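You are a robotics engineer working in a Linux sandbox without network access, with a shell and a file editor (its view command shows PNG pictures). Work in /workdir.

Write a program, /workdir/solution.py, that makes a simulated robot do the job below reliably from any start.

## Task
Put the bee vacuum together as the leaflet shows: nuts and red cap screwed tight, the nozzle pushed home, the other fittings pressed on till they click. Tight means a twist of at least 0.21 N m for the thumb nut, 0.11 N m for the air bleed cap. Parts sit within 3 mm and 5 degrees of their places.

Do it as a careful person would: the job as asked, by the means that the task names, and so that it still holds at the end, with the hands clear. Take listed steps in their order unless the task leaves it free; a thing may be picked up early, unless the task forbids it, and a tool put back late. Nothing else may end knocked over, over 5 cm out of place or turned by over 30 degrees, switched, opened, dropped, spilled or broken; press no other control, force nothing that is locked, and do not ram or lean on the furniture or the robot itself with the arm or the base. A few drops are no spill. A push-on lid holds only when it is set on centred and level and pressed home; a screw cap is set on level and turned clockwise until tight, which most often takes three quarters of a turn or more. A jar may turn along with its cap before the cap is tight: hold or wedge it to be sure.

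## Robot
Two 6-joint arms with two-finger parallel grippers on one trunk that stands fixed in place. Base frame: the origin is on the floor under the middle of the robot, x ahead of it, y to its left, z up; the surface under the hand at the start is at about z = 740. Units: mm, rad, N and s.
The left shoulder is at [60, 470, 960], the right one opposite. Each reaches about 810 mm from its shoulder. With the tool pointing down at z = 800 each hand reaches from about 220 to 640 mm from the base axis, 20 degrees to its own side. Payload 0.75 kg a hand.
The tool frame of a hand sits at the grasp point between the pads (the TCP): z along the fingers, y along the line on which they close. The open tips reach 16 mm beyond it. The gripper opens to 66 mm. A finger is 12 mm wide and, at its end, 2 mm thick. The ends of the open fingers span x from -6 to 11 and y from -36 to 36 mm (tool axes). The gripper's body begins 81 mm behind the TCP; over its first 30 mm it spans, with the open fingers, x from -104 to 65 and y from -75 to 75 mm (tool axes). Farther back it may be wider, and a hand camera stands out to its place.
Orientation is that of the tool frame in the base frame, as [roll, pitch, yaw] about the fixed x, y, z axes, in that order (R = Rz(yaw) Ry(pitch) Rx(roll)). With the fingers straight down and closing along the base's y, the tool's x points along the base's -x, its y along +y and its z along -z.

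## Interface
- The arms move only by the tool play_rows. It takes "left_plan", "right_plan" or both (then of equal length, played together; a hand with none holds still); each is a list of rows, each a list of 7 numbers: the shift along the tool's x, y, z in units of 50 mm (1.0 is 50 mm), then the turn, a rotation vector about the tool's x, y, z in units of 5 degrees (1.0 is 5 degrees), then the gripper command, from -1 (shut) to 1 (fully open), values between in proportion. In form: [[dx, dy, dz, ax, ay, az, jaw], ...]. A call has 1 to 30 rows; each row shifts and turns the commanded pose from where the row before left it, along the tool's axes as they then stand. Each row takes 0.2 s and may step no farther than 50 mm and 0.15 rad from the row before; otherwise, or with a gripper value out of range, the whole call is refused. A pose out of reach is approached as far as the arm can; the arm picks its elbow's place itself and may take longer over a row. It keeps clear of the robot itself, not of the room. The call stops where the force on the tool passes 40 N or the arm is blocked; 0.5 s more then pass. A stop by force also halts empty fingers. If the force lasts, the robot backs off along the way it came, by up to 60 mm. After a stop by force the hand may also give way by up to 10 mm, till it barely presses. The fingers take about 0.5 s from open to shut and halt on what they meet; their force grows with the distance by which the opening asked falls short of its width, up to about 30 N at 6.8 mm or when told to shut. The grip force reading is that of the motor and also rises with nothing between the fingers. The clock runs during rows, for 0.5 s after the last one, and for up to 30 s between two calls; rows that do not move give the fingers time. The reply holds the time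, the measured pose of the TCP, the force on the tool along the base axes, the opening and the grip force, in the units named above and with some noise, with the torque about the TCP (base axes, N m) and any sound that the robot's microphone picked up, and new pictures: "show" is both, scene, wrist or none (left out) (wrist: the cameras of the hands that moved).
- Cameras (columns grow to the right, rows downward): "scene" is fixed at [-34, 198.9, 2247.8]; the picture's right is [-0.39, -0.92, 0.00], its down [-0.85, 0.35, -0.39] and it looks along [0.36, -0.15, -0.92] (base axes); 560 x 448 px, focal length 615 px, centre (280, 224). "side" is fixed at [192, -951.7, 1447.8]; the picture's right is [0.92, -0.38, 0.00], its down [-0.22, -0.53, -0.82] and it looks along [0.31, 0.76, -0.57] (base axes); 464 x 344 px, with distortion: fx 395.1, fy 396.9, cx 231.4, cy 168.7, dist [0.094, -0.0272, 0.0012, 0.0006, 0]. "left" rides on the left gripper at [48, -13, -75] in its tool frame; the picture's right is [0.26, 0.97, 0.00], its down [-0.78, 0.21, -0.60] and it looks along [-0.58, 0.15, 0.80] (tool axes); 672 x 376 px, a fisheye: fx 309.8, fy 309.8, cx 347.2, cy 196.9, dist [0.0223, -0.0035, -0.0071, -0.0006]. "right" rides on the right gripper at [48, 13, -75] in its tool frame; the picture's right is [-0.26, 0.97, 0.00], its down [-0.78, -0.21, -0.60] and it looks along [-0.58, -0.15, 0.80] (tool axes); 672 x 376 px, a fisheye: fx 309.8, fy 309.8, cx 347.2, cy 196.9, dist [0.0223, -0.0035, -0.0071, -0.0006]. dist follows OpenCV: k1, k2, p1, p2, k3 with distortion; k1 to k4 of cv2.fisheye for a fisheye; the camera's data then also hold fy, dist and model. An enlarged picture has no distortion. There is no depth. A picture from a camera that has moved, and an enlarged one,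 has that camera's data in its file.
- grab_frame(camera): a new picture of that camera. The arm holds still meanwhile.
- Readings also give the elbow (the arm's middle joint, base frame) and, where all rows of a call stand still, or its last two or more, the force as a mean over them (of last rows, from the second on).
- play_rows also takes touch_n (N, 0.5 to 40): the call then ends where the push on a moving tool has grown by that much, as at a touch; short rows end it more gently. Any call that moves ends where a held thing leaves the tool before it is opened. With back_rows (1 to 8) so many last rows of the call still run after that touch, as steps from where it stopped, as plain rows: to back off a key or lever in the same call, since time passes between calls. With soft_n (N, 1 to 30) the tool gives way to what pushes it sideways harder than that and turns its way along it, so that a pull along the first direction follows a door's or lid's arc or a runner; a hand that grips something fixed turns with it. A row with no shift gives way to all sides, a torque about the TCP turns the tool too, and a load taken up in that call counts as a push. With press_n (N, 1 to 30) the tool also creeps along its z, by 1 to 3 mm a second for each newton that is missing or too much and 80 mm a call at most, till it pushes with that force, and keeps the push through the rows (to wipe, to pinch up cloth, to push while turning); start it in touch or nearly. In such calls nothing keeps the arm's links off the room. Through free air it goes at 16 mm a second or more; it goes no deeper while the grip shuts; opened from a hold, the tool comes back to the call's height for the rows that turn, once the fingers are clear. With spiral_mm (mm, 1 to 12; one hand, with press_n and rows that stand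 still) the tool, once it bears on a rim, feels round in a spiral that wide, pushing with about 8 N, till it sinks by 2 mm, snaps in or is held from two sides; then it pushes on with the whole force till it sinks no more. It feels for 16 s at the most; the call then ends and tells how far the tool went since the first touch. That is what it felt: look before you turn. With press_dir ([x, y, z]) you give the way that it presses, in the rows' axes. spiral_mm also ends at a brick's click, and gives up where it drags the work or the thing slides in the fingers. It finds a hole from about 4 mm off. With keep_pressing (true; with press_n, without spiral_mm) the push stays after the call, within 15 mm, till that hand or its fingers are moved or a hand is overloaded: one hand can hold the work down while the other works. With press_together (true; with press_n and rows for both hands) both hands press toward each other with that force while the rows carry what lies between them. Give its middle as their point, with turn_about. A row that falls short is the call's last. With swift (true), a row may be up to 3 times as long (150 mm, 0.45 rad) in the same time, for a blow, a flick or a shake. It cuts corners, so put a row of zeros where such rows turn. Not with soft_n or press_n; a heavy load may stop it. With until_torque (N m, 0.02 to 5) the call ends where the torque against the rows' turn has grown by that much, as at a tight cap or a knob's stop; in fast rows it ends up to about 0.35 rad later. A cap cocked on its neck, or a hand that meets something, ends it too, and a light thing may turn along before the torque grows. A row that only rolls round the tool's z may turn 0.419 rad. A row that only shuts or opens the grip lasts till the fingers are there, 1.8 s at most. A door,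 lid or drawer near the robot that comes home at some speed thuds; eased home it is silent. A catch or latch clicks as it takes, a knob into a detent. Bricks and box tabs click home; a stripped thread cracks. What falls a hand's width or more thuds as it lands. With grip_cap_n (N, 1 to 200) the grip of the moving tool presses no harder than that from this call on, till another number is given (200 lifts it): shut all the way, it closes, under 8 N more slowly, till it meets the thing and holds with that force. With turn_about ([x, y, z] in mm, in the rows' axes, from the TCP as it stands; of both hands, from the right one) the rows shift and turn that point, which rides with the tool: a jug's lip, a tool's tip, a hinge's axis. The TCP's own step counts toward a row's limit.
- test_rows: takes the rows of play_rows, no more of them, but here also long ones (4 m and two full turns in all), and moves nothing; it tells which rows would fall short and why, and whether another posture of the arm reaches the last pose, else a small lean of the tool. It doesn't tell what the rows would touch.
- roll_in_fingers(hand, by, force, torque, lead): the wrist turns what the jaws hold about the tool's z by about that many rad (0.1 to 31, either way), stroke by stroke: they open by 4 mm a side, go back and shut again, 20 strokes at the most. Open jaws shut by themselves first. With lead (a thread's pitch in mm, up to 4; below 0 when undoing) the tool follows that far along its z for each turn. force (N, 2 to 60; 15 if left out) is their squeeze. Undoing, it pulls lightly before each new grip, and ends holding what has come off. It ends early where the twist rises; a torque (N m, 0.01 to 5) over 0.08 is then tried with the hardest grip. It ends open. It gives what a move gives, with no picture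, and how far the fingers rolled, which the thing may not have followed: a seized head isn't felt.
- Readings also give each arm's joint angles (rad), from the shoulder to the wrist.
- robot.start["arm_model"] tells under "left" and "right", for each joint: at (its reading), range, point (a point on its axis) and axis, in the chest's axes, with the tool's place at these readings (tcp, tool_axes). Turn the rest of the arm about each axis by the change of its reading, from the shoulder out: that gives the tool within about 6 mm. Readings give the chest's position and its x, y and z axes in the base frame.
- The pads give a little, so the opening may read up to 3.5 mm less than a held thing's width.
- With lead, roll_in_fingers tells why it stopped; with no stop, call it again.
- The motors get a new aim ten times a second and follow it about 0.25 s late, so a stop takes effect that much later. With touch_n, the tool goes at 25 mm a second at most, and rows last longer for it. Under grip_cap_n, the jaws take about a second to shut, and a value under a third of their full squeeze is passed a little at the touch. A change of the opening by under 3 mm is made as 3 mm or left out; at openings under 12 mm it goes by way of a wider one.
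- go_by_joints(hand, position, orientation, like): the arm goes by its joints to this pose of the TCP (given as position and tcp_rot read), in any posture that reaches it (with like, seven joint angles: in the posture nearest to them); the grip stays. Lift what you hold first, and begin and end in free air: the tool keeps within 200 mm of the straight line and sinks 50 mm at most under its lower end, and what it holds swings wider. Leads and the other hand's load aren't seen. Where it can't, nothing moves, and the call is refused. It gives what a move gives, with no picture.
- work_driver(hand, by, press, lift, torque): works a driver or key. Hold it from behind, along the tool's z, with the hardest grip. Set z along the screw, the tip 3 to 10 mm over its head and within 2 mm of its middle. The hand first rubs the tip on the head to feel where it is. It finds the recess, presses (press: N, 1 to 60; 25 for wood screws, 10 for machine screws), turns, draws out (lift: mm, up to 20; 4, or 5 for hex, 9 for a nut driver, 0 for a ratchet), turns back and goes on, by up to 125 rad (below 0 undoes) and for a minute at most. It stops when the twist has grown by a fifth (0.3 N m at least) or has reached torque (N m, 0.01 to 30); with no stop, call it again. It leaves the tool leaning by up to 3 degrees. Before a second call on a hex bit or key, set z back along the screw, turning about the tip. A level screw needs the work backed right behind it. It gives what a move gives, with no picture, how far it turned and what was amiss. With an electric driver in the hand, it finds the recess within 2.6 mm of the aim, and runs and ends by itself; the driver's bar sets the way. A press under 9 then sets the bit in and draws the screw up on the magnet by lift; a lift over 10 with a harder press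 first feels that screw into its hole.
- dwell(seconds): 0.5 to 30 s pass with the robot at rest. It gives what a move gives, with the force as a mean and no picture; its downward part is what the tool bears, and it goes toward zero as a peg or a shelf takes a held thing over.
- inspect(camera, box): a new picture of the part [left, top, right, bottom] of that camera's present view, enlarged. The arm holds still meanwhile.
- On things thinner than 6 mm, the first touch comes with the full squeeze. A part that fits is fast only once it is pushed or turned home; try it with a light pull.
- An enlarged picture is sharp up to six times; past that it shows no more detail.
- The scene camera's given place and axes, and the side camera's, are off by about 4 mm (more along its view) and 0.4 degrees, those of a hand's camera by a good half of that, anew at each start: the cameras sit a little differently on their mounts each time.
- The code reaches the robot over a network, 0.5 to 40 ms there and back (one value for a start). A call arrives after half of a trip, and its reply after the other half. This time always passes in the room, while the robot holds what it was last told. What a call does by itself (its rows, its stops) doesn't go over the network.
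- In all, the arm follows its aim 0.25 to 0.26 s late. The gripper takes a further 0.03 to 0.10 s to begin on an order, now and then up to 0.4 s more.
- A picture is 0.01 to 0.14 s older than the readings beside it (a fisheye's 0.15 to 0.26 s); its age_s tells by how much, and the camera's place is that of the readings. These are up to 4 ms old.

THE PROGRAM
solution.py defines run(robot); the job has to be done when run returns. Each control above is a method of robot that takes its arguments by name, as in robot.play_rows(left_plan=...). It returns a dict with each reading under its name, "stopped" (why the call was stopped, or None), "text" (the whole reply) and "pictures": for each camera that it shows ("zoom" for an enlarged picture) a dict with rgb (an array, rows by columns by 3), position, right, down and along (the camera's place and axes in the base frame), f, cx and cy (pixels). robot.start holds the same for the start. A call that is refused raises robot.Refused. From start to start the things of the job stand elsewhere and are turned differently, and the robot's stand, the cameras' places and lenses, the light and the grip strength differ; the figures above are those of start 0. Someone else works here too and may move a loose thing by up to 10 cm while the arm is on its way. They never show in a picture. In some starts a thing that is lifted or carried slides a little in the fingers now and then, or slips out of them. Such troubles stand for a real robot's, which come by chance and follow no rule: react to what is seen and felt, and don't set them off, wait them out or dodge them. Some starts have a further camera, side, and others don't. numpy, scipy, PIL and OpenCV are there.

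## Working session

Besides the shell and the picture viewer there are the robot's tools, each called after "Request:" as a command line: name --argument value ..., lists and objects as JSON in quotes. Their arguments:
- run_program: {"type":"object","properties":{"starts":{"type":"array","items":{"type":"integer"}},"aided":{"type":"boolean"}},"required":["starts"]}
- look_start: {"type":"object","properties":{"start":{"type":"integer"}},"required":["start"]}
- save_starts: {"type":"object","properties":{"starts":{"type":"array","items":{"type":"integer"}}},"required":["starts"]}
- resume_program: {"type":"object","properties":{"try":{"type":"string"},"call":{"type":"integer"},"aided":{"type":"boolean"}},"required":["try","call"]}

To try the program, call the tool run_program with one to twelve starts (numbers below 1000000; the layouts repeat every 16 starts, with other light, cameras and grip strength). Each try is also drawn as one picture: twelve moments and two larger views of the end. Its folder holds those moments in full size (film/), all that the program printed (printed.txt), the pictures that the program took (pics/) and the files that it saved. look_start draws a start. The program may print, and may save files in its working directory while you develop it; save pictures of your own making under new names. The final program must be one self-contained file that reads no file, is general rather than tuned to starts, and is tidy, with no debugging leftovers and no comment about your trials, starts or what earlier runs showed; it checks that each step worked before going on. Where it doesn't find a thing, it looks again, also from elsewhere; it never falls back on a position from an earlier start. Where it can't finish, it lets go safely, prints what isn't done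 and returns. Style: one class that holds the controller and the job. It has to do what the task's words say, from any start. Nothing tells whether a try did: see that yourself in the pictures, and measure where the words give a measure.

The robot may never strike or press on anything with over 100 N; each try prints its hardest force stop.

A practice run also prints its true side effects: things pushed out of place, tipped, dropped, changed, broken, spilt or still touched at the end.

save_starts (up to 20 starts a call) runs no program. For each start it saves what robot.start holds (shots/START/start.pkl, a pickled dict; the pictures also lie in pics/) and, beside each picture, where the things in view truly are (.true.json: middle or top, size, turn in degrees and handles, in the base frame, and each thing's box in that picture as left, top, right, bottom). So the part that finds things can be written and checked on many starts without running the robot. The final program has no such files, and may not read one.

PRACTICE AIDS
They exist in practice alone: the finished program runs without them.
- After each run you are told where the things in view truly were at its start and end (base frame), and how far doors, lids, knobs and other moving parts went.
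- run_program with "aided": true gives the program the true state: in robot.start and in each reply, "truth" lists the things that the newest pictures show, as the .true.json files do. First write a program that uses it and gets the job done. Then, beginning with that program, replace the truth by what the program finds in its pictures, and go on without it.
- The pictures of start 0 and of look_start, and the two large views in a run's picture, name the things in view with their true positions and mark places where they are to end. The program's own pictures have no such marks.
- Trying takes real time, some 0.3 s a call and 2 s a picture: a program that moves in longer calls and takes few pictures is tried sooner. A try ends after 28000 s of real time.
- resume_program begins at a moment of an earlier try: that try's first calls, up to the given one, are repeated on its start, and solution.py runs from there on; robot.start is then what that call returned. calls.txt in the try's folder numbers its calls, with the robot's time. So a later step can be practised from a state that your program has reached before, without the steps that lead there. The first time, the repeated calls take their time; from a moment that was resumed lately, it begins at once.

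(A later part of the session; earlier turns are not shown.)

```bash
cd /workdir; ls; wc -l *.py
```

```text
__pycache__
an_err.py
an_err2.py
an_err3.py
an_hyst.py
devlib.py
err0.pkl
err12.pkl
err20.pkl
err7.pkl
fitlib.py
m_finger.py
m_parts.py
m_plate.py
mont.py
mounts.pkl
pics
plate.pkl
runs
shots
showlog.py
solution.py
start0
v
   18 an_err.py
   20 an_err2.py
   21 an_err3.py
   17 an_hyst.py
   54 devlib.py
  119 fitlib.py
   52 m_finger.py
   91 m_parts.py
   38 m_plate.py
   11 mont.py
    8 showlog.py
   38 solution.py
  487 total
```

```bash
cd /workdir; cat devlib.py fitlib.py
```

```text
import numpy as np, pickle, time, json
from scipy.spatial.transform import Rotation as Ro
def T_(R=np.eye(3),p=(0,0,0)):
    T=np.eye(4);T[:3,:3]=R;T[:3,3]=p;return T
def inv(T):
    return T_(T[:3,:3].T,-T[:3,:3].T@T[:3,3])
def rv(v): return Ro.from_rotvec(v).as_matrix()
def lg(R): return Ro.from_matrix(R).as_rotvec()
DOWN=np.diag([-1.,1,-1])
def down(yaw=0,tilt=0):
    # yaw: direction the camera looks out to; tilt: fingers lean outward along it
    return rv([0,0,yaw])@rv([0,-tilt,0])@DOWN
def read(r,h): return T_(Ro.from_euler('xyz',r[h+'_tcp_rot']).as_matrix(),r[h+'_position'])
class Kin:
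    def __init__(s,m,chest=(0,0,960)):
        k=[0,1,3,4,5,6]
        s.at=np.array(m['at'])[k]; s.rng=np.array(m['range'])[k]
        s.pt=np.array(m['point'])[k]+chest; a=np.array(m['axis'])[k]; s.ax=a/np.linalg.norm(a,axis=1)[:,None]
        s.T0=T_(Ro.from_matrix(np.array(m['tool_axes']).T).as_matrix(),np.array(m['tcp'])+chest)
    def fk(s,q,jac=False):
        T=np.eye(4);A=[];P=[]
        for i in range(6):
            A.append(T[:3,:3]@s.ax[i]);P.append(T[:3,:3]@s.pt[i]+T[:3,3])
            R=rv(s.ax[i]*(q[i]-s.at[i]));T=T@T_(R,s.pt[i]-R@s.pt[i])
        T=T@s.T0
        if not jac: return T
        A=np.array(A);P=np.array(P)
        return T,np.vstack([np.cross(A,T[:3,3]-P).T,A.T])
    def ik(s,T,q,n=30):
        q=np.array(q,float)
        for _ in range(n):
            F,J=s.fk(q,True); e=np.r_[T[:3,3]-F[:3,3],200*lg(T[:3,:3]@F[:3,:3].T)]; J[3:]*=200
            if np.abs(e).max()<1e-3: break
            d=np.linalg.solve(J.T@J+4*np.eye(6),J.T@e); q+=d*min(1,0.3/np.abs(d).max())
        return q,np.linalg.norm(e)
def q6(r,h): return np.array(r[h+'_joint angles'])[[0,1,3,4,5,6]]
def gbj(robot,h,T):
    return robot.go_by_joints(hand=h,position=[float(x) for x in T[:3,3]],orientation=[float(x) for x in Ro.from_matrix(T[:3,:3]).as_euler('xyz')])
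def proj(c,P):
    d=np.atleast_2d(P)-c['position']; x,y,z=d@c['right'],d@c['down'],d@c['along']
    if c.get('model')=='fisheye':
        r=np.hypot(x,y);t=np.arctan2(r,z);k=c['dist'];td=t*(1+k[0]*t**2+k[1]*t**4+k[2]*t**6+k[3]*t**8)
        return np.c_[c['cx']+c['f']*td*x/r,c['cy']+c['f']*td*y/r]
    return np.c_[c['cx']+c['f']*x/z,c['cy']+c['f']*y/z]
def campose(r,h):
    s=1 if h=='left' else -1
    al=np.array([-0.58,0.15*s,0.80]);ri=np.array([0.26*s,0.97,0]);al/=np.linalg.norm(al);ri-=al*(ri@al);ri/=np.linalg.norm(ri)
    T=read(r,h)@T_(np.c_[ri,np.cross(al,ri),al],[48,-13*s,-75])
    return dict(position=T[:3,3],right=T[:3,0],down=T[:3,1],along=T[:3,2])
def zoom_on(robot,r,h,P,rad,margin=0.1):
    c=dict(robot.start['pictures'][h]);c.update(campose(r,h))
    u=proj(c,P)[0];k=c['f']*(rad/np.linalg.norm(c['position']-P)+margin)
    b=[max(0,u[0]-k),max(0,u[1]-k),min(672,u[0]+k),min(376,u[1]+k)]
    return robot.inspect(camera=h,box=[int(x) for x in b])
import numpy as np, cv2
from devlib import T_,inv,rv,lg
def app(T,P): return P@T[:3,:3].T+T[:3,3]
def at(x=0,y=0,z=0,yaw=0): return T_(rv([0,0,yaw]),[x,y,z])
I4=np.eye(4)
class Shape:
    def __init__(s): s.P=[];s.D=[];s.sides=[];s.tubes=[];s.boxes=[]
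    def ring(s,r,z,F=I4,n=None,a0=0,a1=2*np.pi):
        n=n or 40
        a=a0+(np.arange(n)+.5)/n*(a1-a0)
        s.P.append(app(F,np.c_[r*np.cos(a),r*np.sin(a),0*a+z]));s.D.append(np.c_[-np.sin(a),np.cos(a),0*a]@F[:3,:3].T)
    def line(s,p,q,F=I4,n=10):
        p,q=np.array(p,float),np.array(q,float);t=(np.arange(n)[:,None]+1)/(n+1)
        s.P.append(app(F,p+t*(q-p)));s.D.append(np.tile(F[:3,:3]@(q-p)/np.linalg.norm(q-p),(n,1)))
    def side(s,r0,z0,r1,z1,F=I4,n=8): s.sides.append((r0,z0,r1,z1,F,n))
    def tube(s,ro,ri,z0,z1,F=I4): s.tubes.append((ro,ri,z0,z1,inv(F)))
    def box(s,lo,hi,F=I4): s.boxes.append((np.array(lo,float),np.array(hi,float),inv(F)))
    def samples(s,eye):
        P,D=list(s.P),list(s.D);ok=[np.ones(len(p),bool) for p in P]
        for r0,z0,r1,z1,F,n in s.sides:
            e=app(inv(F),eye);d=np.hypot(*e[:2]);k=(r1-r0)/(z1-z0)
            c=(r0+k*(e[2]-z0))/max(d,1e-6);t=(np.arange(n)[:,None]+1)/(n+1)
            for sg in(1,-1):
                a=np.arctan2(e[1],e[0])+sg*np.arccos(np.clip(c,-1,1))
                p=np.array([r0*np.cos(a),r0*np.sin(a),z0]);q=np.array([r1*np.cos(a),r1*np.sin(a),z1])
                P.append(app(F,p+t*(q-p)));D.append(np.tile(F[:3,:3]@(q-p)/np.linalg.norm(q-p),(n,1)));ok.append(np.full(n,abs(c)<0.95))
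        return np.vstack(P),np.vstack(D),np.concatenate(ok)
    def hides(s,P,eye,m=0.25):
        hid=np.zeros(len(P),bool)
        for ro,ri,z0,z1,G in s.tubes:
            p=app(G,P);d=app(G,eye)-p;dz=np.where(abs(d[:,2])<1e-6,1e-6,d[:,2])
            a,b=(z0+m-p[:,2])/dz,(z1-m-p[:,2])/dz
            t0,t1=np.maximum(np.minimum(a,b),0),np.minimum(np.maximum(a,b),1)
            tm=np.clip(-(p[:,0]*d[:,0]+p[:,1]*d[:,1])/(d[:,0]**2+d[:,1]**2+1e-9),t0,t1)
            r=[np.hypot(p[:,0]+t*d[:,0],p[:,1]+t*d[:,1]) for t in(t0,t1,tm)]
            hid|=(t1>t0)&(r[2]<ro-m)&(np.maximum(r[0],r[1])>ri+m)
        for lo,hi,G in s.boxes:
            p=app(G,P);d=app(G,eye)-p;d=np.where(abs(d)<1e-6,1e-6,d);a,b=(lo+m-p)/d,(hi-m-p)/d
            hid|=np.maximum(np.minimum(a,b).max(1),0)<np.minimum(np.maximum(a,b).min(1),1)
        return hid
class View:
    def __init__(s,c):
        s.rgb=c['rgb'];s.f=c['f'];s.c=np.array([c['cx'],c['cy']])-0.5
        from scipy.spatial.transform import Rotation as Ro
        s.T=T_(Ro.from_matrix(np.c_[c['right'],c['down'],c['along']]).as_matrix(),c['position'])
        s.img=np.log(cv2.GaussianBlur(s.rgb.astype(np.float32),(0,0),0.8)+25)
        s.free=np.ones(s.rgb.shape[:2],np.uint8)
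    def px(s,X): return s.c+s.f*X[...,:2]/np.maximum(X[...,2:],1)
    def inside(s,u,m=3):
        H,W=s.free.shape;ok=(u[...,0]>m)&(u[...,0]<W-1-m)&(u[...,1]>m)&(u[...,1]<H-1-m)
        return ok&(s.free[np.clip(u[...,1],0,H-1).astype(int),np.clip(u[...,0],0,W-1).astype(int)]>0)
    def edges(s,shape,T,others=()):
        eye=inv(T)[:3,3];P,D,ok=shape.samples(eye);ok&=~shape.hides(P,eye)
        X=app(T,P);u=s.px(X);t=s.px(X+0.1*D@T[:3,:3].T)-u;t/=np.linalg.norm(t,axis=1)[:,None]+1e-9
        for o,To in others: ok&=~o.hides(app(inv(To),X),inv(To)[:3,3])
        return P,u,np.c_[-t[:,1],t[:,0]],ok&(X[:,2]>10)
    def match(s,u,n,L):
        k=np.arange(-int(L)-3,int(L)+4);t=np.c_[n[:,1],-n[:,0]]
        pr=0
        for o in(-2,0,2):
            g=(u[:,None]+k[None,:,None]*n[:,None]+o*t[:,None]).astype(np.float32)
            pr=pr+cv2.remap(s.img,g[...,0],g[...,1],cv2.INTER_LINEAR,borderMode=cv2.BORDER_REPLICATE)/3
        g=np.linalg.norm(pr[:,2:]-pr[:,:-2],axis=2);k=k[1:-1]
        c=g[:,1:-1];pk=(c>=g[:,:-2])&(c>g[:,2:])&(c>0.045)
        sc=pk*np.sqrt(np.minimum(c,0.5))*np.exp(-0.5*(k[1:-1]/(0.6*L))**2)
        j=sc.argmax(1)+1;i=np.arange(len(u));a,b,c=g[i,j-1],g[i,j],g[i,j+1]
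        return k[j]+np.clip(0.5*(a-c)/np.minimum(a-2*b+c,-1e-6),-.5,.5),np.where(sc.max(1)>0,np.minimum(b/0.15,1),0)
    def search(s,shape,T,moves,others=(),blur=3):
        P,u,n,ok=s.edges(shape,T,others);P,n=P[ok],n[ok]
        im=cv2.resize(s.img,None,fx=.5,fy=.5,interpolation=cv2.INTER_AREA)
        gx,gy=cv2.Sobel(im,-1,1,0)/4,cv2.Sobel(im,-1,0,1)/4
        A,B,C=(gx*gx).sum(2),(gx*gy).sum(2),(gy*gy).sum(2);tot=np.sqrt(A+C)+1e-6
        maps=[]
        for a in np.arange(8)*np.pi/8:
            c2=(A*np.cos(a)**2+2*B*np.cos(a)*np.sin(a)+C*np.sin(a)**2)/tot**2
            m=np.minimum(tot/0.35,1)*c2**4
            maps.append(cv2.GaussianBlur(cv2.dilate(m.astype(np.float32),np.ones((blur,blur))),(0,0),blur/2))
        maps=np.array(maps);b=np.round(np.arctan2(n[:,1],n[:,0])/(np.pi/8)).astype(int)%8
        Ts=T@moves;X=np.einsum('kij,nj->kni',Ts[:,:3,:3],P)+Ts[:,None,:3,3];U=s.px(X);v=s.inside(U);U=np.where(v[...,None],U/2,0).astype(int)
        sc=np.where(v,maps[b[None],U[...,1],U[...,0]],0.12).mean(1)
        return Ts[sc.argmax()],sc.max()
    def fit(s,shape,T,Ls=(12,8,5,3,2.5),sig=(30,30,30,.2,.2,.2),others=(),T0=None):
        T0=T if T0 is None else T0;W=np.diag(1/np.array(sig,float)**2)
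        for L in Ls:
            P,u,n,ok=s.edges(shape,T,others);ok&=s.inside(u);idx=np.nonzero(ok)[0];P,u,n=P[ok],u[ok],n[ok]
            if len(P)<8: return T,0,None
            d,w=s.match(u,n,L);tgt=(u*n).sum(1)+d
            for it in range(4):
                X=app(T,P);r=tgt-(s.px(X)*n).sum(1)
                g=s.f/X[:,2:]*np.c_[n,-(n*X[:,:2]).sum(1)/X[:,2]]@T[:3,:3]
                J=np.c_[g,np.cross(P,g)];ww=w/(1+(r/max(0.6,L*0.6/(1+it)))**2)/4
                E=inv(T)@T0;e=np.r_[E[:3,3],lg(E[:3,:3])]
                H=J.T@(J*ww[:,None])+W;x=np.linalg.solve(H,J.T@(ww*r)+W@e);T=T@T_(rv(x[3:]),x[:3])
        r=tgt-(s.px(app(T,P))*n).sum(1)
        return T,((abs(r)<1.2)&(w>0)).mean(),dict(idx=idx,n=n,tgt=tgt,w=w,r=r,H=H)
    def draw(s,shape,T,others=(),im=None):
        im=s.rgb.copy() if im is None else im;P,u,n,ok=s.edges(shape,T,others);ok&=s.inside(u);u,n=u[ok],n[ok]
        if len(u)==0: return im
        d,w=s.match(u,n,3)
        for p,dd,ww in zip(u,d,w): cv2.circle(im,(int(p[0]*16),int(p[1]*16)),20,(0,255,0) if abs(dd)<1.2 and ww>0 else (255,0,255),-1,cv2.LINE_AA,4)
        return im
def grid(xs,ys,zs=(0,),yaws=(0,)):
    G=np.array(np.meshgrid(xs,ys,zs,yaws)).reshape(4,-1).T;M=np.tile(np.eye(4),(len(G),1,1));M[:,:3,3]=G[:,:3]
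    c,s=np.cos(G[:,3]),np.sin(G[:,3]);M[:,0,0]=c;M[:,1,1]=c;M[:,0,1]=-s;M[:,1,0]=s
    return M
def bundle(make,par,free,views,Ts,rounds=3,verbose=True,Ls=(4,3,2.5),sig=(30,30,30,.2,.2,.2)):
    for rd in range(rounds):
        sh=make(par);var=[make({**par,k:par[k]+0.01}) for k in free];H=np.eye(len(free))*1.0;b=np.zeros(len(free));Q=[]
        for i,v in enumerate(views):
            Ts[i],q,m=v.fit(sh,Ts[i],Ls,sig=sig);Q.append(q)
            if m is None or q<0.25: continue
            T=Ts[i];eye=inv(T)[:3,3];P=sh.samples(eye)[0][m['idx']];X=app(T,P);n=m['n']
            g=v.f/X[:,2:]*np.c_[n,-(n*X[:,:2]).sum(1)/X[:,2]]@T[:3,:3];J=np.c_[g,np.cross(P,g)]
            Jp=np.array([((s2.samples(eye)[0][m['idx']]-P)*g).sum(1)/0.01 for s2 in var]).T
            w=m['w']/(1+(m['r']/(Ls[-1]*.5))**2);A=np.linalg.inv(J.T@(J*w[:,None])+np.diag(4/np.array(sig)**2));B=Jp.T@(J*w[:,None])
            H+=Jp.T@(Jp*w[:,None])-B@A@B.T;b+=Jp.T@(w*m['r'])-B@A@(J.T@(w*m['r']))
        x=np.linalg.solve(H,b);par={**par,**{k:par[k]+d for k,d in zip(free,x)}}
    if verbose: print('q',np.round(np.percentile(Q,[0,10,50,90]),2),{k:round(float(par[k]),2) for k in free})
    return par,Ts,Q
```

```bash
cd /workdir; cat m_parts.py m_plate.py m_finger.py; cat solution.py
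```

```text
from fitlib import *; from showlog import *; from devlib import *
import sys
def lathe(prof,ri=0,s=None,F=I4,n=40):
    s=s or Shape()
    for r,z in prof: s.ring(r,z,F,n)
    for (r0,z0),(r1,z1) in zip(prof,prof[1:]):
        if z1>z0+1e-6:
            s.tube(min(r0,r1),ri,z0,z1,F)
            if z1-z0>3.5 or getattr(s,'all',0): s.side(r0,z0,r1,z1,F)
    return s
def can(p):
    s=Shape();s.tube(p['rb'],p['ri'],0,p['zf']);s.tube(p['rf'],p['ri'],p['z0'],p['zf']);s.tube(p['rl'],p['ri'],p['zf'],p['zl']);s.tube(p['rb'],0,0,3)
    s.ring(p['rb'],0);s.side(p['rb'],0,p['rb'],100);s.ring(p['rl'],p['zl']);s.ring(p['ri'],p['zl'],n=60);s.ring(p['rc'],p['zc'])
    for a0,a1 in((100,190),(210,330),(350,440)):
        for z in(p['zf'],p['z0']): s.ring(p['rf'],z,n=20,a0=np.radians(a0),a1=np.radians(a1))
    for a in(90,200,340):
        F=at(yaw=np.radians(a));G=F@at(98);w,e,z=p['lw'],p['le'],p['lz']
        s.box((78,-w,p['lz0']),(e,w,z),F);s.line((e,-w,z),(e,w,z),F,6)
        for y in(-w,w): s.line((83,y,z),(e,y,z),F,6)
        s.tube(p['sr'],0,z,134,G);s.side(p['sr'],z,p['sr'],133,G,5);s.ring(p['st'],136,G,8)
    return s
def cage(p):
    s=Shape();s.tube(50,p['ri'],0,100);s.ring(50,100,n=60);s.ring(p['ri'],100,n=60);s.ring(p['r0'],0);s.ring(50,p['zb']);s.side(50,5,50,100);s.tube(49,0,0,3);return s
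def top(p):
    s=lathe([(50,p['z0']),(50,p['z1'])],p['ri']);s.tube(p['ro'],p['ri'],p['z1'],22);s.ring(p['ro'],22);s.ring(p['ri'],22);s.side(p['ro'],p['z1'],p['ro'],22,n=4);s.ring(p['ro'],p['z1']);return s
def ring(p):
    s=Shape();s.tube(p['ro'],p['ri'],0,p['h'])
    for r in(p['ro'],p['ri']):
        for z in(0,p['h']): s.ring(r,z,n=60)
    return s
def nut(p): s=lathe([(p['r'],p['z0']),(p['r'],16)],p['ri']);s.ring(p['ri'],16,n=16);return s
def cap(p): return lathe([(p['r'],0),(p['r'],p['z']),(p['rt'],16)])
def filt(p): return lathe([(p['r'],0),(p['r'],p['z']),(p['rt'],18)])
def muffler(p): return lathe([(p['r'],0),(p['r'],p['z']),(p['rt'],26)])
def motor(p):
    s=lathe([(p['r'],0),(p['r'],p['b0']),(p['r'],p['b1']),(p['r'],p['z1']),(p['r2'],p['z2']),(p['r3'],p['z2']),(p['r3'],75)])
    for k in('g1','g2','g3'):
        for d in(-1,1): s.ring(p[k]+d*p['gw'],75,n=16)
    return s
def battery(p):
    s=Shape();a,b,h=p['a'],p['b'],p['h'];s.box((-a,-b,0),(a,b,h))
    for sg in(-1,1):
        for z in(0,p['z'],h): s.line((sg*a,-b,z),(sg*a,b,z));s.line((-a,sg*b,z),(a,sg*b,z),n=7)
        for s2 in(-1,1): s.line((sg*(a-p['c']),s2*(b-p['c']),0),(sg*(a-p['c']),s2*(b-p['c']),h))
    return s
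def nozzle(p):
    s=lathe([(p['r'],0),(p['r'],p['z']),(p['rt'],90)],p['ri']);s.P.pop(1);s.D.pop(1);s.ring(p['ri'],90,n=20);return s
def elbow(p):
    s=lathe([(p['rs'],0),(p['rs'],p['zs']),(p['r'],p['zs2'])],p['r']);s.P.pop();s.D.pop();s.ring(p['ri'],0);r,B,H=p['r'],p['B'],p['H']
    s.tube(r,0,p['zs']-3,H-B);s.side(r,p['zs2'],r,H-B,n=3)
    for k in range(6):
        a=(k+.5)*np.pi/12;F=T_(rv([a,0,0]),[0,-B*(1-np.cos(a)),H-B+B*np.sin(a)]);h=B*np.pi/24
        s.tube(r,0,-h*1.8,h*1.8,F);s.side(r,-h,r,h,F,1)
    F=T_(rv([np.pi/2,0,0]),[0,0,H]);s.tube(r,0,B,p['L'],F);s.side(r,B,r,p['L'],F,12);s.ring(r,p['L'],F)
    return s
M={'vacuum can':(can,dict(rb=73,ri=71,zf=113,z0=107,rf=82.5,rl=73.5,zl=118,rc=57,zc=15,lw=11,le=110,lz=113,lz0=107,sr=3,st=2.3),['lz0'],at(0,-13.5,-68)),
'mesh catch cage':(cage,dict(ri=47,r0=49,zb=88),[],at(0,0,-50)),
'catch cage top':(top,dict(z0=6,z1=9,ro=15,ri=12),[],at(0,0,-11)),
'seal ring':(ring,dict(ro=83.5,ri=75.5,h=8),['ro'],at(0,0,-4)),
'thumb nut':(nut,dict(r=13.7,z0=5,ri=3),['r'],at(0,0,-8)),
'air bleed cap':(cap,dict(r=14.3,z=15,rt=13.5),['r'],at(0,0,-8)),
'fan filter':(filt,dict(r=19.5,z=16,rt=18),['r'],at(0,0,-9)),
'exhaust muffler':(muffler,dict(r=22,z=22,rt=19),[],at(0,0,-13)),
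'fan motor':(motor,dict(r=27,b0=30,b1=41,z1=58,r2=22,z2=63,r3=18,g1=3.5,g2=7.5,g3=11.5,gw=.6),['r'],at(0,0,-37.5)),
'battery pack':(battery,dict(a=15,b=23,h=50,z=14,c=.5),['b'],at(0,0,-25)),
'suction nozzle':(nozzle,dict(r=17,z=58,rt=11,ri=9),[],at(0,0,-45)),
'inlet elbow':(elbow,dict(rs=18.5,zs=24,zs2=26,ri=15,r=14,B=18,H=55,L=75.5),['L'],at(0,28.5,-34.5))}
if __name__=='__main__':
  ims=[];out={}
  for name in M:
    if len(sys.argv)>1 and not any(a in name for a in sys.argv[1:]): continue
    make,par,fixed,off=M[name];sh=make(par);views=[];Ts=[]
    for run in('004_start0','004_start10','004_start13','005_start0','005_start12','006_start6','006_start7','006_start13'):
        log,tr,_=pickle.load(open(f'runs/{run}/log.pkl','rb'));t=tr[name]
        for l in log:
            if not l['tag'].endswith(name): continue
            v=View(l['pic']);far=run[2]=='4';best=[]
            if name=='inlet elbow': Rs=[rv([0,0,np.radians(t['yaw'])])@R for R in([rv([np.radians(t['tilt']),0,0])] if t['tilt']<50 else [rv([0,sg*np.radians(t['tilt']),0]) for sg in(1,-1)])]
            elif 'nozzle' in name: Rs=[rv([0,-np.pi/2,0])]
            else: Rs=[rv([0,0,np.radians(t['yaw'])])]
            for R in Rs:
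                C=inv(v.T)@at(*t['centre']);O=T_(R)@off;g=np.arange(-27,28,1.5);mv=inv(O)@grid(g,g,(0,) if far else(-5,0,5))@O
                T,sc=v.search(sh,C@O,mv,blur=5);T0=T;sig=(15,15,15,.01,.01,.01) if far and 'elbow' not in name else(10,10,10,.06,.06,.06)
                T,q,m=v.fit(sh,T,(12,8,6,4,3),sig=sig);best.append((q,T))
            q,T=max(best,key=lambda b:b[0])
            if far and 'can' not in name and 'elbow' not in name and 'side' not in l['tag']: continue
            views.append(v);Ts.append(T)
    free=[k for k in par if k not in fixed];print(name,len(views),end=' ')
    par,Ts,Q=bundle(make,par,free,views,Ts,4,False,(8,6),(5,5,5,.02,.02,.02));par,Ts,Q=bundle(make,par,free,views,Ts,4,sig=(5,5,5,.02,.02,.02));out[name]=par
    o=np.argsort(Q);ims+=[(name+'%.2f'%Q[i],views[i].draw(make(par),Ts[i])) for i in(o[len(o)//2],)]
  tile(ims,4,0.7)
from fitlib import *; from showlog import *; from devlib import *
def plate(p):
    s=Shape();t=p['t']
    s.tube(p['R'],0,0,t)
    for a0,a1 in((100,190),(210,330),(350,440)): s.ring(p['R'],t,n=24,a0=np.radians(a0),a1=np.radians(a1))
    for a in(90,180+p['a'],360-p['a']):
        F=at(yaw=np.radians(a));G=F@at(98)
        s.ring(p['lug'],t,G,12,-1.5,1.5);s.ring(p['hole'],t,G,12)
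        for y in(-1,1): s.line((82,y*p['lw'],t),(94,y*p['lw'],t),F,3)
    s.tube(p['so'],p['si'],t,p['sz']);s.ring(p['so'],p['sz']);s.ring(p['si'],p['sz']);s.side(p['so'],t,p['so'],p['sz'],n=4)
    F=at(p['mx'],p['my']);s.tube(p['mo'],p['mi'],t,p['mz'],F);s.ring(p['mo'],p['mz'],F);s.ring(p['mi'],t,F);s.ring(p['mo'],t,F)
    s.ring(p['h'],t,F,8)
    for k in range(6): s.ring(p['h'],t,F@at(yaw=k*np.pi/3)@at(p['hr']),8)
    F=at(0,p['ny']);s.tube(p['no'],p['ni'],t,p['nz'],F);s.ring(p['no'],p['nz'],F,20);s.ring(p['ni'],p['nz'],F,20)
    F=at(p['bx'],p['by']);a,b,ai,bi=p['ba'],p['bb'],p['bai'],p['bbi']
    for sg in(-1,1):
        s.box((min(sg*ai,sg*a),-b,t),(max(sg*ai,sg*a),b,p['bz']),F);s.box((-a,min(sg*bi,sg*b),t),(a,max(sg*bi,sg*b),p['bz']),F)
        for x,y,z in((a,b,t),(a,b,p['bz']),(ai,bi,t)):
            s.line((sg*x,-y,z),(sg*x,y,z),F,8);s.line((-x,sg*y,z),(x,sg*y,z),F,6)
    return s
par=dict(t=6,R=82.5,a=20,lug=12,hole=3.7,lw=11,so=14.5,si=12,sz=26,mx=-44,my=23.5,mo=24,mi=21,mz=14,h=4,hr=12,ny=-56,no=10,ni=7,nz=18,bx=48.5,by=20,ba=19,bb=27,bai=16,bbi=24,bz=18)
if __name__=='__main__':
    views=[];Ts=[];meta=[]
    sh=plate(par)
    for s in(0,7,12,20):
        log,tr,_=pickle.load(open(f'runs/005_start{s}/log.pkl','rb'));t=tr['vacuum top plate']
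        W=at(*t['centre'][:2],740,np.radians(t['yaw']))@at(0,-13.5)
        for i,l in enumerate(log[:34]):
            v=View(l['pic']);T=inv(v.T)@W
            g=np.arange(-36,37,3)
            T,sc=v.search(sh,T,grid(g,g,(-12,0,12),np.radians([-4,0,4])),blur=5)
            T,q,m=v.fit(sh,T,(16,12,8,6,4,3,2.5))
            views.append(v);Ts.append(T);meta.append((s,i,W))
    free=[k for k in par if k!='t']
    par,Ts,Q=bundle(plate,par,free,views,Ts,3,Ls=(5,4));par,Ts,Q=bundle(plate,par,free,views,Ts,2)
    pickle.dump((par,Ts,meta,Q),open('plate.pkl','wb'))
    sh=plate(par);o=np.argsort(Q)
    tile([(str(meta[i][:2])+'%.2f'%Q[i],views[i].draw(sh,Ts[i])) for i in(o[0],o[8],o[70])],3,0.9)
from fitlib import *; from showlog import *; from devlib import *
from scipy.optimize import least_squares
np.set_printoptions(precision=2,suppress=True,linewidth=170)
def pts_(p,sg,w):
    x1,x2,s2,s1,t0,k,g,zt=p[:8];y=sg*(w/2)
    return np.array([(x1,y,zt),(x2,y,zt),(x2-s2*30,y+sg*g*30,zt-30),(x1,y+sg*t0,zt),(x1+s1*25,y+sg*(t0+k*25),zt-25)])
def fing(p,w=66):
    s=Shape()
    for sg in(1,-1):
        a,b,c,d,e=pts_(p,sg,w);s.line(a,b,n=8);s.line(b,c,n=20);s.line(d,e,n=20);s.line(a,d,n=2)
    return s
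def X(v): return T_(rv(v[3:]),v[:3])
log=pickle.load(open('runs/006_start6/log.pkl','rb'))[0]
L=[l for l in log if l['tag']=='finger' and l['h']=='right']
pts={0:dict(a=[(469,159),(153,239)],b=[(471,206),(171,276)],e2=[(604,448),(112,604)],e1=[(604,168),(0,352)]),1:dict(a=[(384,181),(228,222)],e2=[(552,604),(198,604)],e1=[(604,216),(0,358)])}
p0=np.array([5,-5,.25,.25,1.2,.5,0,16]*2)
def res(x):
    o=[]
    for i,d in pts.items():
        v=View(L[i]['pic']);T=inv(v.T)@read(L[i]['r'],'right')@T_(p=x[16:]);w=L[i]['r']['right_width']
        for j,sg in enumerate((1,-1)):
            U=v.px(app(T,pts_(x,sg,w)));o+=list(U[0]-np.array(d['a'][j])/.9)
            if 'b' in d: o+=list(U[1]-np.array(d['b'][j])/.9)
            for k,a,b in(('e2',1,2),('e1',3,4)):
                t=U[b]-U[a];t/=np.linalg.norm(t);q=np.array(d[k][j])/.9-U[a];o.append(t[0]*q[1]-t[1]*q[0])
    return np.r_[o,x[16:]*.3,(x[:16]-p0)*np.array([.1,.1,1,1,2,1,1,3]*2)]
r=least_squares(res,np.r_[p0,0,0,0]);p=np.array([7.3,-2.8,.34,.2,1.55,.43,.09,16]*2)
data=[]
for s in(6,7,13):
    data+=[((s,l['h']),l) for l in pickle.load(open(f'runs/006_start{s}/log.pkl','rb'))[0] if l['tag']=='finger' and l['r'][l['h']+'_width']>20]
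for s in(0,7,12,20):
    log=pickle.load(open(f'runs/005_start{s}/log.pkl','rb'))[0];data+=[((s,'right'),log[i]) for i in(34,37,39)]
g=np.arange(-9,9.1,1);keys=sorted({k for k,l in data});mount={};V=[];prior={}
for k,l in data:
    v=View(l['pic']);w=l['r'][k[1]+'_width'];V.append((k,v,w));T0=inv(v.T)@read(l['r'],k[1]);prior.setdefault(k,[]).append(T0)
    if k not in mount:
        T,_=v.search(fing(p,w),T0,grid(g,g,g));mount[k]=v.fit(fing(p,w),T,sig=(5,5,5,.004,.004,.004),T0=T0)[0]
for Lw in(8,5,3,3):
    C=[]
    for k,v,w in V:
        P,u,n,ok=v.edges(fing(p,w),mount[k]);ok&=v.inside(u);d,ww=v.match(u[ok],n[ok],Lw);C.append((ok,n[ok],(u[ok]*n[ok]).sum(1)+d,ww))
    def res(x):
        o=[];M={k:mount[k]@X(x[16+6*i:22+6*i]) for i,k in enumerate(keys)};S={w:np.vstack(fing(x[:16],w).P) for w in {w for _,_,w in V}}
        for (k,v,w),(ok,n,t,ww) in zip(V,C): o.append(ww*((v.px(app(M[k],S[w][ok]))*n).sum(1)-t))
        for k in keys: E=inv(prior[k][0])@M[k];o.append(np.r_[E[:3,3]/3,lg(E[:3,:3])/.004])
        return np.r_[np.concatenate(o),(x[:16]-p0)*np.array([.01,.01,.1,.1,.1,.1,.1,.1]*2),(x[7]-16)*30]
    r=least_squares(res,np.r_[p,np.zeros(6*len(keys))],loss='soft_l1',max_nfev=15);p=r.x[:16]
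    for i,k in enumerate(keys): mount[k]=mount[k]@X(r.x[16+6*i:22+6*i])
    if Lw==3: print(p[:8].round(3).tolist(),np.median(abs(r.fun)))
pickle.dump(mount,open('mounts.pkl','wb'))
for k in keys: E=inv(prior[k][0])@mount[k];print(k,'true-given cam',inv(mount[k])[:3,3]-inv(prior[k][0])[:3,3],np.degrees(lg(E[:3,:3])),'cam',inv(mount[k])[:3,3])
tile([(str(k),v.draw(fing(p,w),mount[k])) for k,v,w in(V[0],V[1],V[-1])],3,0.7)
import sys; sys.path.insert(0,'/workdir')
from devlib import *
def run(robot):
    s=robot.start; rng=np.random.default_rng(1)
    tr={}
    for t in s['truth']: tr.setdefault(t['name'],t)
    log=[]
    def keep(tag,rr,r,h):
        p=list(rr['pictures'].values())[0]; log.append(dict(tag=tag,h=h,pic=p,r={k:v for k,v in r.items() if k not in('pictures','text','truth')}))
    HOME={'left':T_(down(0.3),[300,560,1050]),'right':T_(down(-0.3),[300,-560,1050])}
    for h in HOME: gbj(robot,h,HOME[h])
    for h,sg in(('left',1),('right',-1)):
        sh=np.array([60,470.*sg]); K=Kin(s['arm_model'][h])
        gbj(robot,h,T_(down(-0.6*sg),[400,280*sg,900]))
        for j in(1,0,-1):
            r=robot.play_rows(**{h+'_plan':[[0]*6+[j]]*4}); print(r[h+'_width'],r[h+'_grip_force'])
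            keep('finger',robot.inspect(camera=h,box=[187,36,507,356]),r,h)
        robot.play_rows(**{h+'_plan':[[0]*6+[1]]})
        for name,t in tr.items():
            P=np.array(t['centre'])
            if 'plate' in name or 'can' in name or P[1]*sg<0: continue
            k=0;rad=max(t['size'])*0.6
            for it in range(300):
                az=np.arctan2(*(P[:2]-sh)[::-1])
                yaw=az+rng.uniform(-1.6,1.6); tilt=rng.uniform(0,0.7) if k%2 else 0
                R=down(yaw,tilt); d=rng.uniform(60,110)+rad
                p=P-R@np.array([-rng.uniform(0,0.5*d),0,d]);T=T_(R,p)
                q,e=K.ik(T,[az*-sg,0,1.5,0,1.5,(az-yaw)*-sg])
                can=np.array(tr['vacuum can']['centre'])
                if e>1 or p[2]<865 or np.hypot(*(p[:2]-sh))<220 or p[0]>620 or min(np.hypot(*(x[:2]-can[:2])) for x in(p,p-120*R[:,2]))<170: continue
                try: gbj(robot,h,T_(R,p+[0,0,70]));r=gbj(robot,h,T)
                except robot.Refused as e: continue
                k+=1
                keep(name,zoom_on(robot,r,h,P,rad),r,h)
                robot.play_rows(**{h+'_plan':[list(R.T@[0,0,0.8])+[0,0,0,1]]*2})
                if k==4: break
        gbj(robot,h,HOME[h])
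    pickle.dump((log,tr,s['arm_model']),open('log.pkl','wb'))
```

View /workdir/start0/pics/000_scene.png

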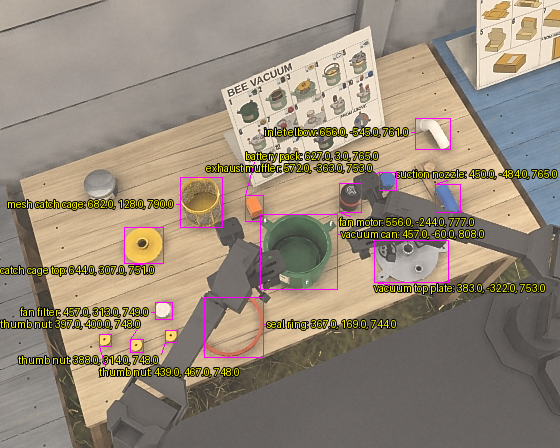

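```bash
cd /workdir; ls v | head -50; ls runs; ls runs/004_start0 runs/003* | head -40; python3 - <<'E'
import pickle
log,tr,_=pickle.load(open('runs/004_start0/log.pkl','rb'))
print([l['tag'] for l in log])
for k,v in tr.items(): print(k,v)
E
```

```text
a.png
b.png
002_start0
003_start0
004_start0
004_start10
004_start13
005_start0
005_start12
005_start20
005_start7
006_start13
006_start6
006_start7
runs/003_start0:
calls.txt
film
film.png
pics
printed.txt
solution.py

runs/004_start0:
calls.txt
film
film.png
log.pkl
pics
printed.txt
solution.py
['scene', 'scene vacuum can', 'scene mesh catch cage', 'scene seal ring', 'scene vacuum top plate', 'scene fan filter', 'scene suction nozzle', 'scene catch cage top', 'scene thumb nut', 'scene air bleed cap', 'scene fan motor', 'scene exhaust muffler', 'scene battery pack', 'scene inlet elbow', 'side vacuum can', 'side mesh catch cage', 'side seal ring', 'side vacuum top plate', 'side fan filter', 'side suction nozzle', 'side catch cage top', 'side thumb nut', 'side air bleed cap', 'side fan motor', 'side exhaust muffler', 'side battery pack', 'side inlet elbow']
vacuum can {'name': 'vacuum can', 'centre': [457.0, -60.0, 808.0], 'size': [212.0, 192.0, 136.0], 'yaw': -169.0, 'tilt': 0, 'foot_top_z': [740.0, 876.0]}
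mesh catch cage {'name': 'mesh catch cage', 'centre': [682.0, 128.0, 790.0], 'size': [100.0, 100.0, 100.0], 'yaw': 149.0, 'tilt': 0, 'foot_top_z': [740.0, 840.0]}
seal ring {'name': 'seal ring', 'centre': [367.0, 169.0, 744.0], 'size': [167.0, 167.0, 8.0], 'yaw': -90.0, 'tilt': 0, 'foot_top_z': [740.0, 748.0]}
vacuum top plate {'name': 'vacuum top plate', 'centre': [383.0, -322.0, 753.0], 'size': [207.0, 193.0, 26.0], 'yaw': -87.0, 'tilt': 0, 'foot_top_z': [740.0, 766.0]}
fan filter {'name': 'fan filter', 'centre': [457.0, 313.0, 749.0], 'size': [39.0, 39.0, 18.0], 'yaw': 53.0, 'tilt': 0, 'foot_top_z': [740.0, 758.0]}
suction nozzle {'name': 'suction nozzle', 'centre': [450.0, -484.0, 765.0], 'size': [34.0, 34.0, 90.0], 'yaw': -90.0, 'tilt': 90, 'foot_top_z': [747.0, 783.0]}
catch cage top {'name': 'catch cage top', 'centre': [644.0, 307.0, 751.0], 'size': [100.0, 100.0, 22.0], 'yaw': 71.0, 'tilt': 0, 'foot_top_z': [740.0, 762.0]}
thumb nut {'name': 'thumb nut', 'centre': [388.0, 314.0, 748.0], 'size': [28.0, 27.0, 16.0], 'yaw': 174.0, 'tilt': 0, 'foot_top_z': [740.0, 756.0]}
air bleed cap {'name': 'air bleed cap', 'centre': [302.0, 358.0, 748.0], 'size': [29.0, 29.0, 16.0], 'yaw': 124.0, 'tilt': 0, 'foot_top_z': [740.0, 756.0]}
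fan motor {'name': 'fan motor', 'centre': [556.0, -244.0, 777.0], 'size': [54.0, 54.0, 75.0], 'yaw': -42.0, 'tilt': 0, 'foot_top_z': [740.0, 815.0]}
exhaust muffler {'name': 'exhaust muffler', 'centre': [572.0, -363.0, 753.0], 'size': [45.0, 45.0, 26.0], 'yaw': -143.0, 'tilt': 0, 'foot_top_z': [740.0, 766.0]}
battery pack {'name': 'battery pack', 'centre': [627.0, 3.0, 765.0], 'size': [30.0, 46.0, 50.0], 'yaw': 91.0, 'tilt': 0, 'foot_top_z': [740.0, 790.0]}
inlet elbow {'name': 'inlet elbow', 'centre': [656.0, -545.0, 761.0], 'size': [37.0, 94.0, 69.0], 'yaw': -68.0, 'tilt': 37, 'foot_top_z': [706.0, 817.0]}
```

```bash
cd /workdir; cat mont.py showlog.py; ls shots/0 shots/0/pics; python3 -c "
import json;d=json.load(open('shots/0/pics/000_scene.true.json'));print(type(d));print(json.dumps(d)[:1500])"
```

```text
import sys, cv2, numpy as np
out=sys.argv[1]; cols=int(sys.argv[2]); sc=float(sys.argv[3]); fs=sys.argv[4:]
ims=[cv2.imread(f) for f in fs]
ims=[cv2.resize(i,None,fx=sc,fy=sc,interpolation=cv2.INTER_CUBIC if sc>1 else cv2.INTER_AREA) for i in ims]
H=max(i.shape[0] for i in ims); W=max(i.shape[1] for i in ims)
rows=(len(ims)+cols-1)//cols
M=np.zeros((rows*H,cols*W,3),np.uint8)
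for k,i in enumerate(ims):
    cv2.putText(i,'/'.join(fs[k].split('/')[-3:]).replace('/pics','').replace('.png',''),(3,12),0,0.42,(0,255,255),1)
    M[k//cols*H:k//cols*H+i.shape[0],k%cols*W:k%cols*W+i.shape[1]]=i
cv2.imwrite(out,M)
import sys,pickle,cv2,numpy as np
def tile(ims,cols,sc=1,out='v/a.png'):
    ims=[(t,cv2.resize(np.ascontiguousarray(i[...,::-1]),None,fx=sc,fy=sc,interpolation=cv2.INTER_CUBIC if sc>1 else cv2.INTER_AREA)) for t,i in ims]
    H=max(i.shape[0] for t,i in ims);W=max(i.shape[1] for t,i in ims);rows=(len(ims)+cols-1)//cols
    M=np.zeros((rows*H,cols*W,3),np.uint8)
    for k,(t,i) in enumerate(ims):
        cv2.putText(i,t,(3,12),0,0.42,(0,255,255),1);M[k//cols*H:k//cols*H+i.shape[0],k%cols*W:k%cols*W+i.shape[1]]=i
    cv2.imwrite(out,M)
shots/0:
pics
start.pkl

shots/0/pics:
000_left.json
000_left.png
000_left.true.json
000_right.json
000_right.png
000_right.true.json
000_scene.json
000_scene.png
000_scene.true.json
000_side.json
000_side.png
000_side.true.json
<class 'dict'>
{"time_s": 0.0, "things": [{"name": "vacuum can", "centre": [457.0, -60.0, 808.0], "size": [212.0, 192.0, 136.0], "yaw": -169.0, "tilt": 0, "foot_top_z": [740.0, 876.0], "box": [260, 214, 337, 289]}, {"name": "mesh catch cage", "centre": [682.0, 128.0, 790.0], "size": [100.0, 100.0, 100.0], "yaw": 149.0, "tilt": 0, "foot_top_z": [740.0, 840.0], "box": [180, 177, 222, 227]}, {"name": "seal ring", "centre": [367.0, 169.0, 744.0], "size": [167.0, 167.0, 8.0], "yaw": -90.0, "tilt": 0, "foot_top_z": [740.0, 748.0], "box": [204, 297, 263, 357]}, {"name": "vacuum top plate", "centre": [383.0, -322.0, 753.0], "size": [207.0, 193.0, 26.0], "yaw": -87.0, "tilt": 0, "foot_top_z": [740.0, 766.0], "box": [374, 240, 448, 282]}, {"name": "fan filter", "centre": [457.0, 313.0, 749.0], "size":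 [39.0, 39.0, 18.0], "yaw": 53.0, "tilt": 0, "foot_top_z": [740.0, 758.0], "box": [155, 302, 172, 319]}, {"name": "suction nozzle", "centre": [450.0, -484.0, 765.0], "size": [34.0, 34.0, 90.0], "yaw": -90.0, "tilt": 90, "foot_top_z": [747.0, 783.0], "box": [435, 184, 460, 212]}, {"name": "catch cage top", "centre": [644.0, 307.0, 751.0], "size": [100.0, 100.0, 22.0], "yaw": 71.0, "tilt": 0, "foot_top_z": [740.0, 762.0], "box": [124, 227, 163, 263]}, {"name": "thumb nut", "centre": [388.0, 314.0, 748.0], "size": [28.0, 27.0, 16.0], "yaw": 174.0, "tilt": 0, "foot_top_z": [740.0, 756.0], "box": [165, 330, 177, 342]}, {"name": "thumb nut", "centre": [397.0, 400.0, 748.0], "size": [28.0, 27.0, 16.0], "yaw": 1
```

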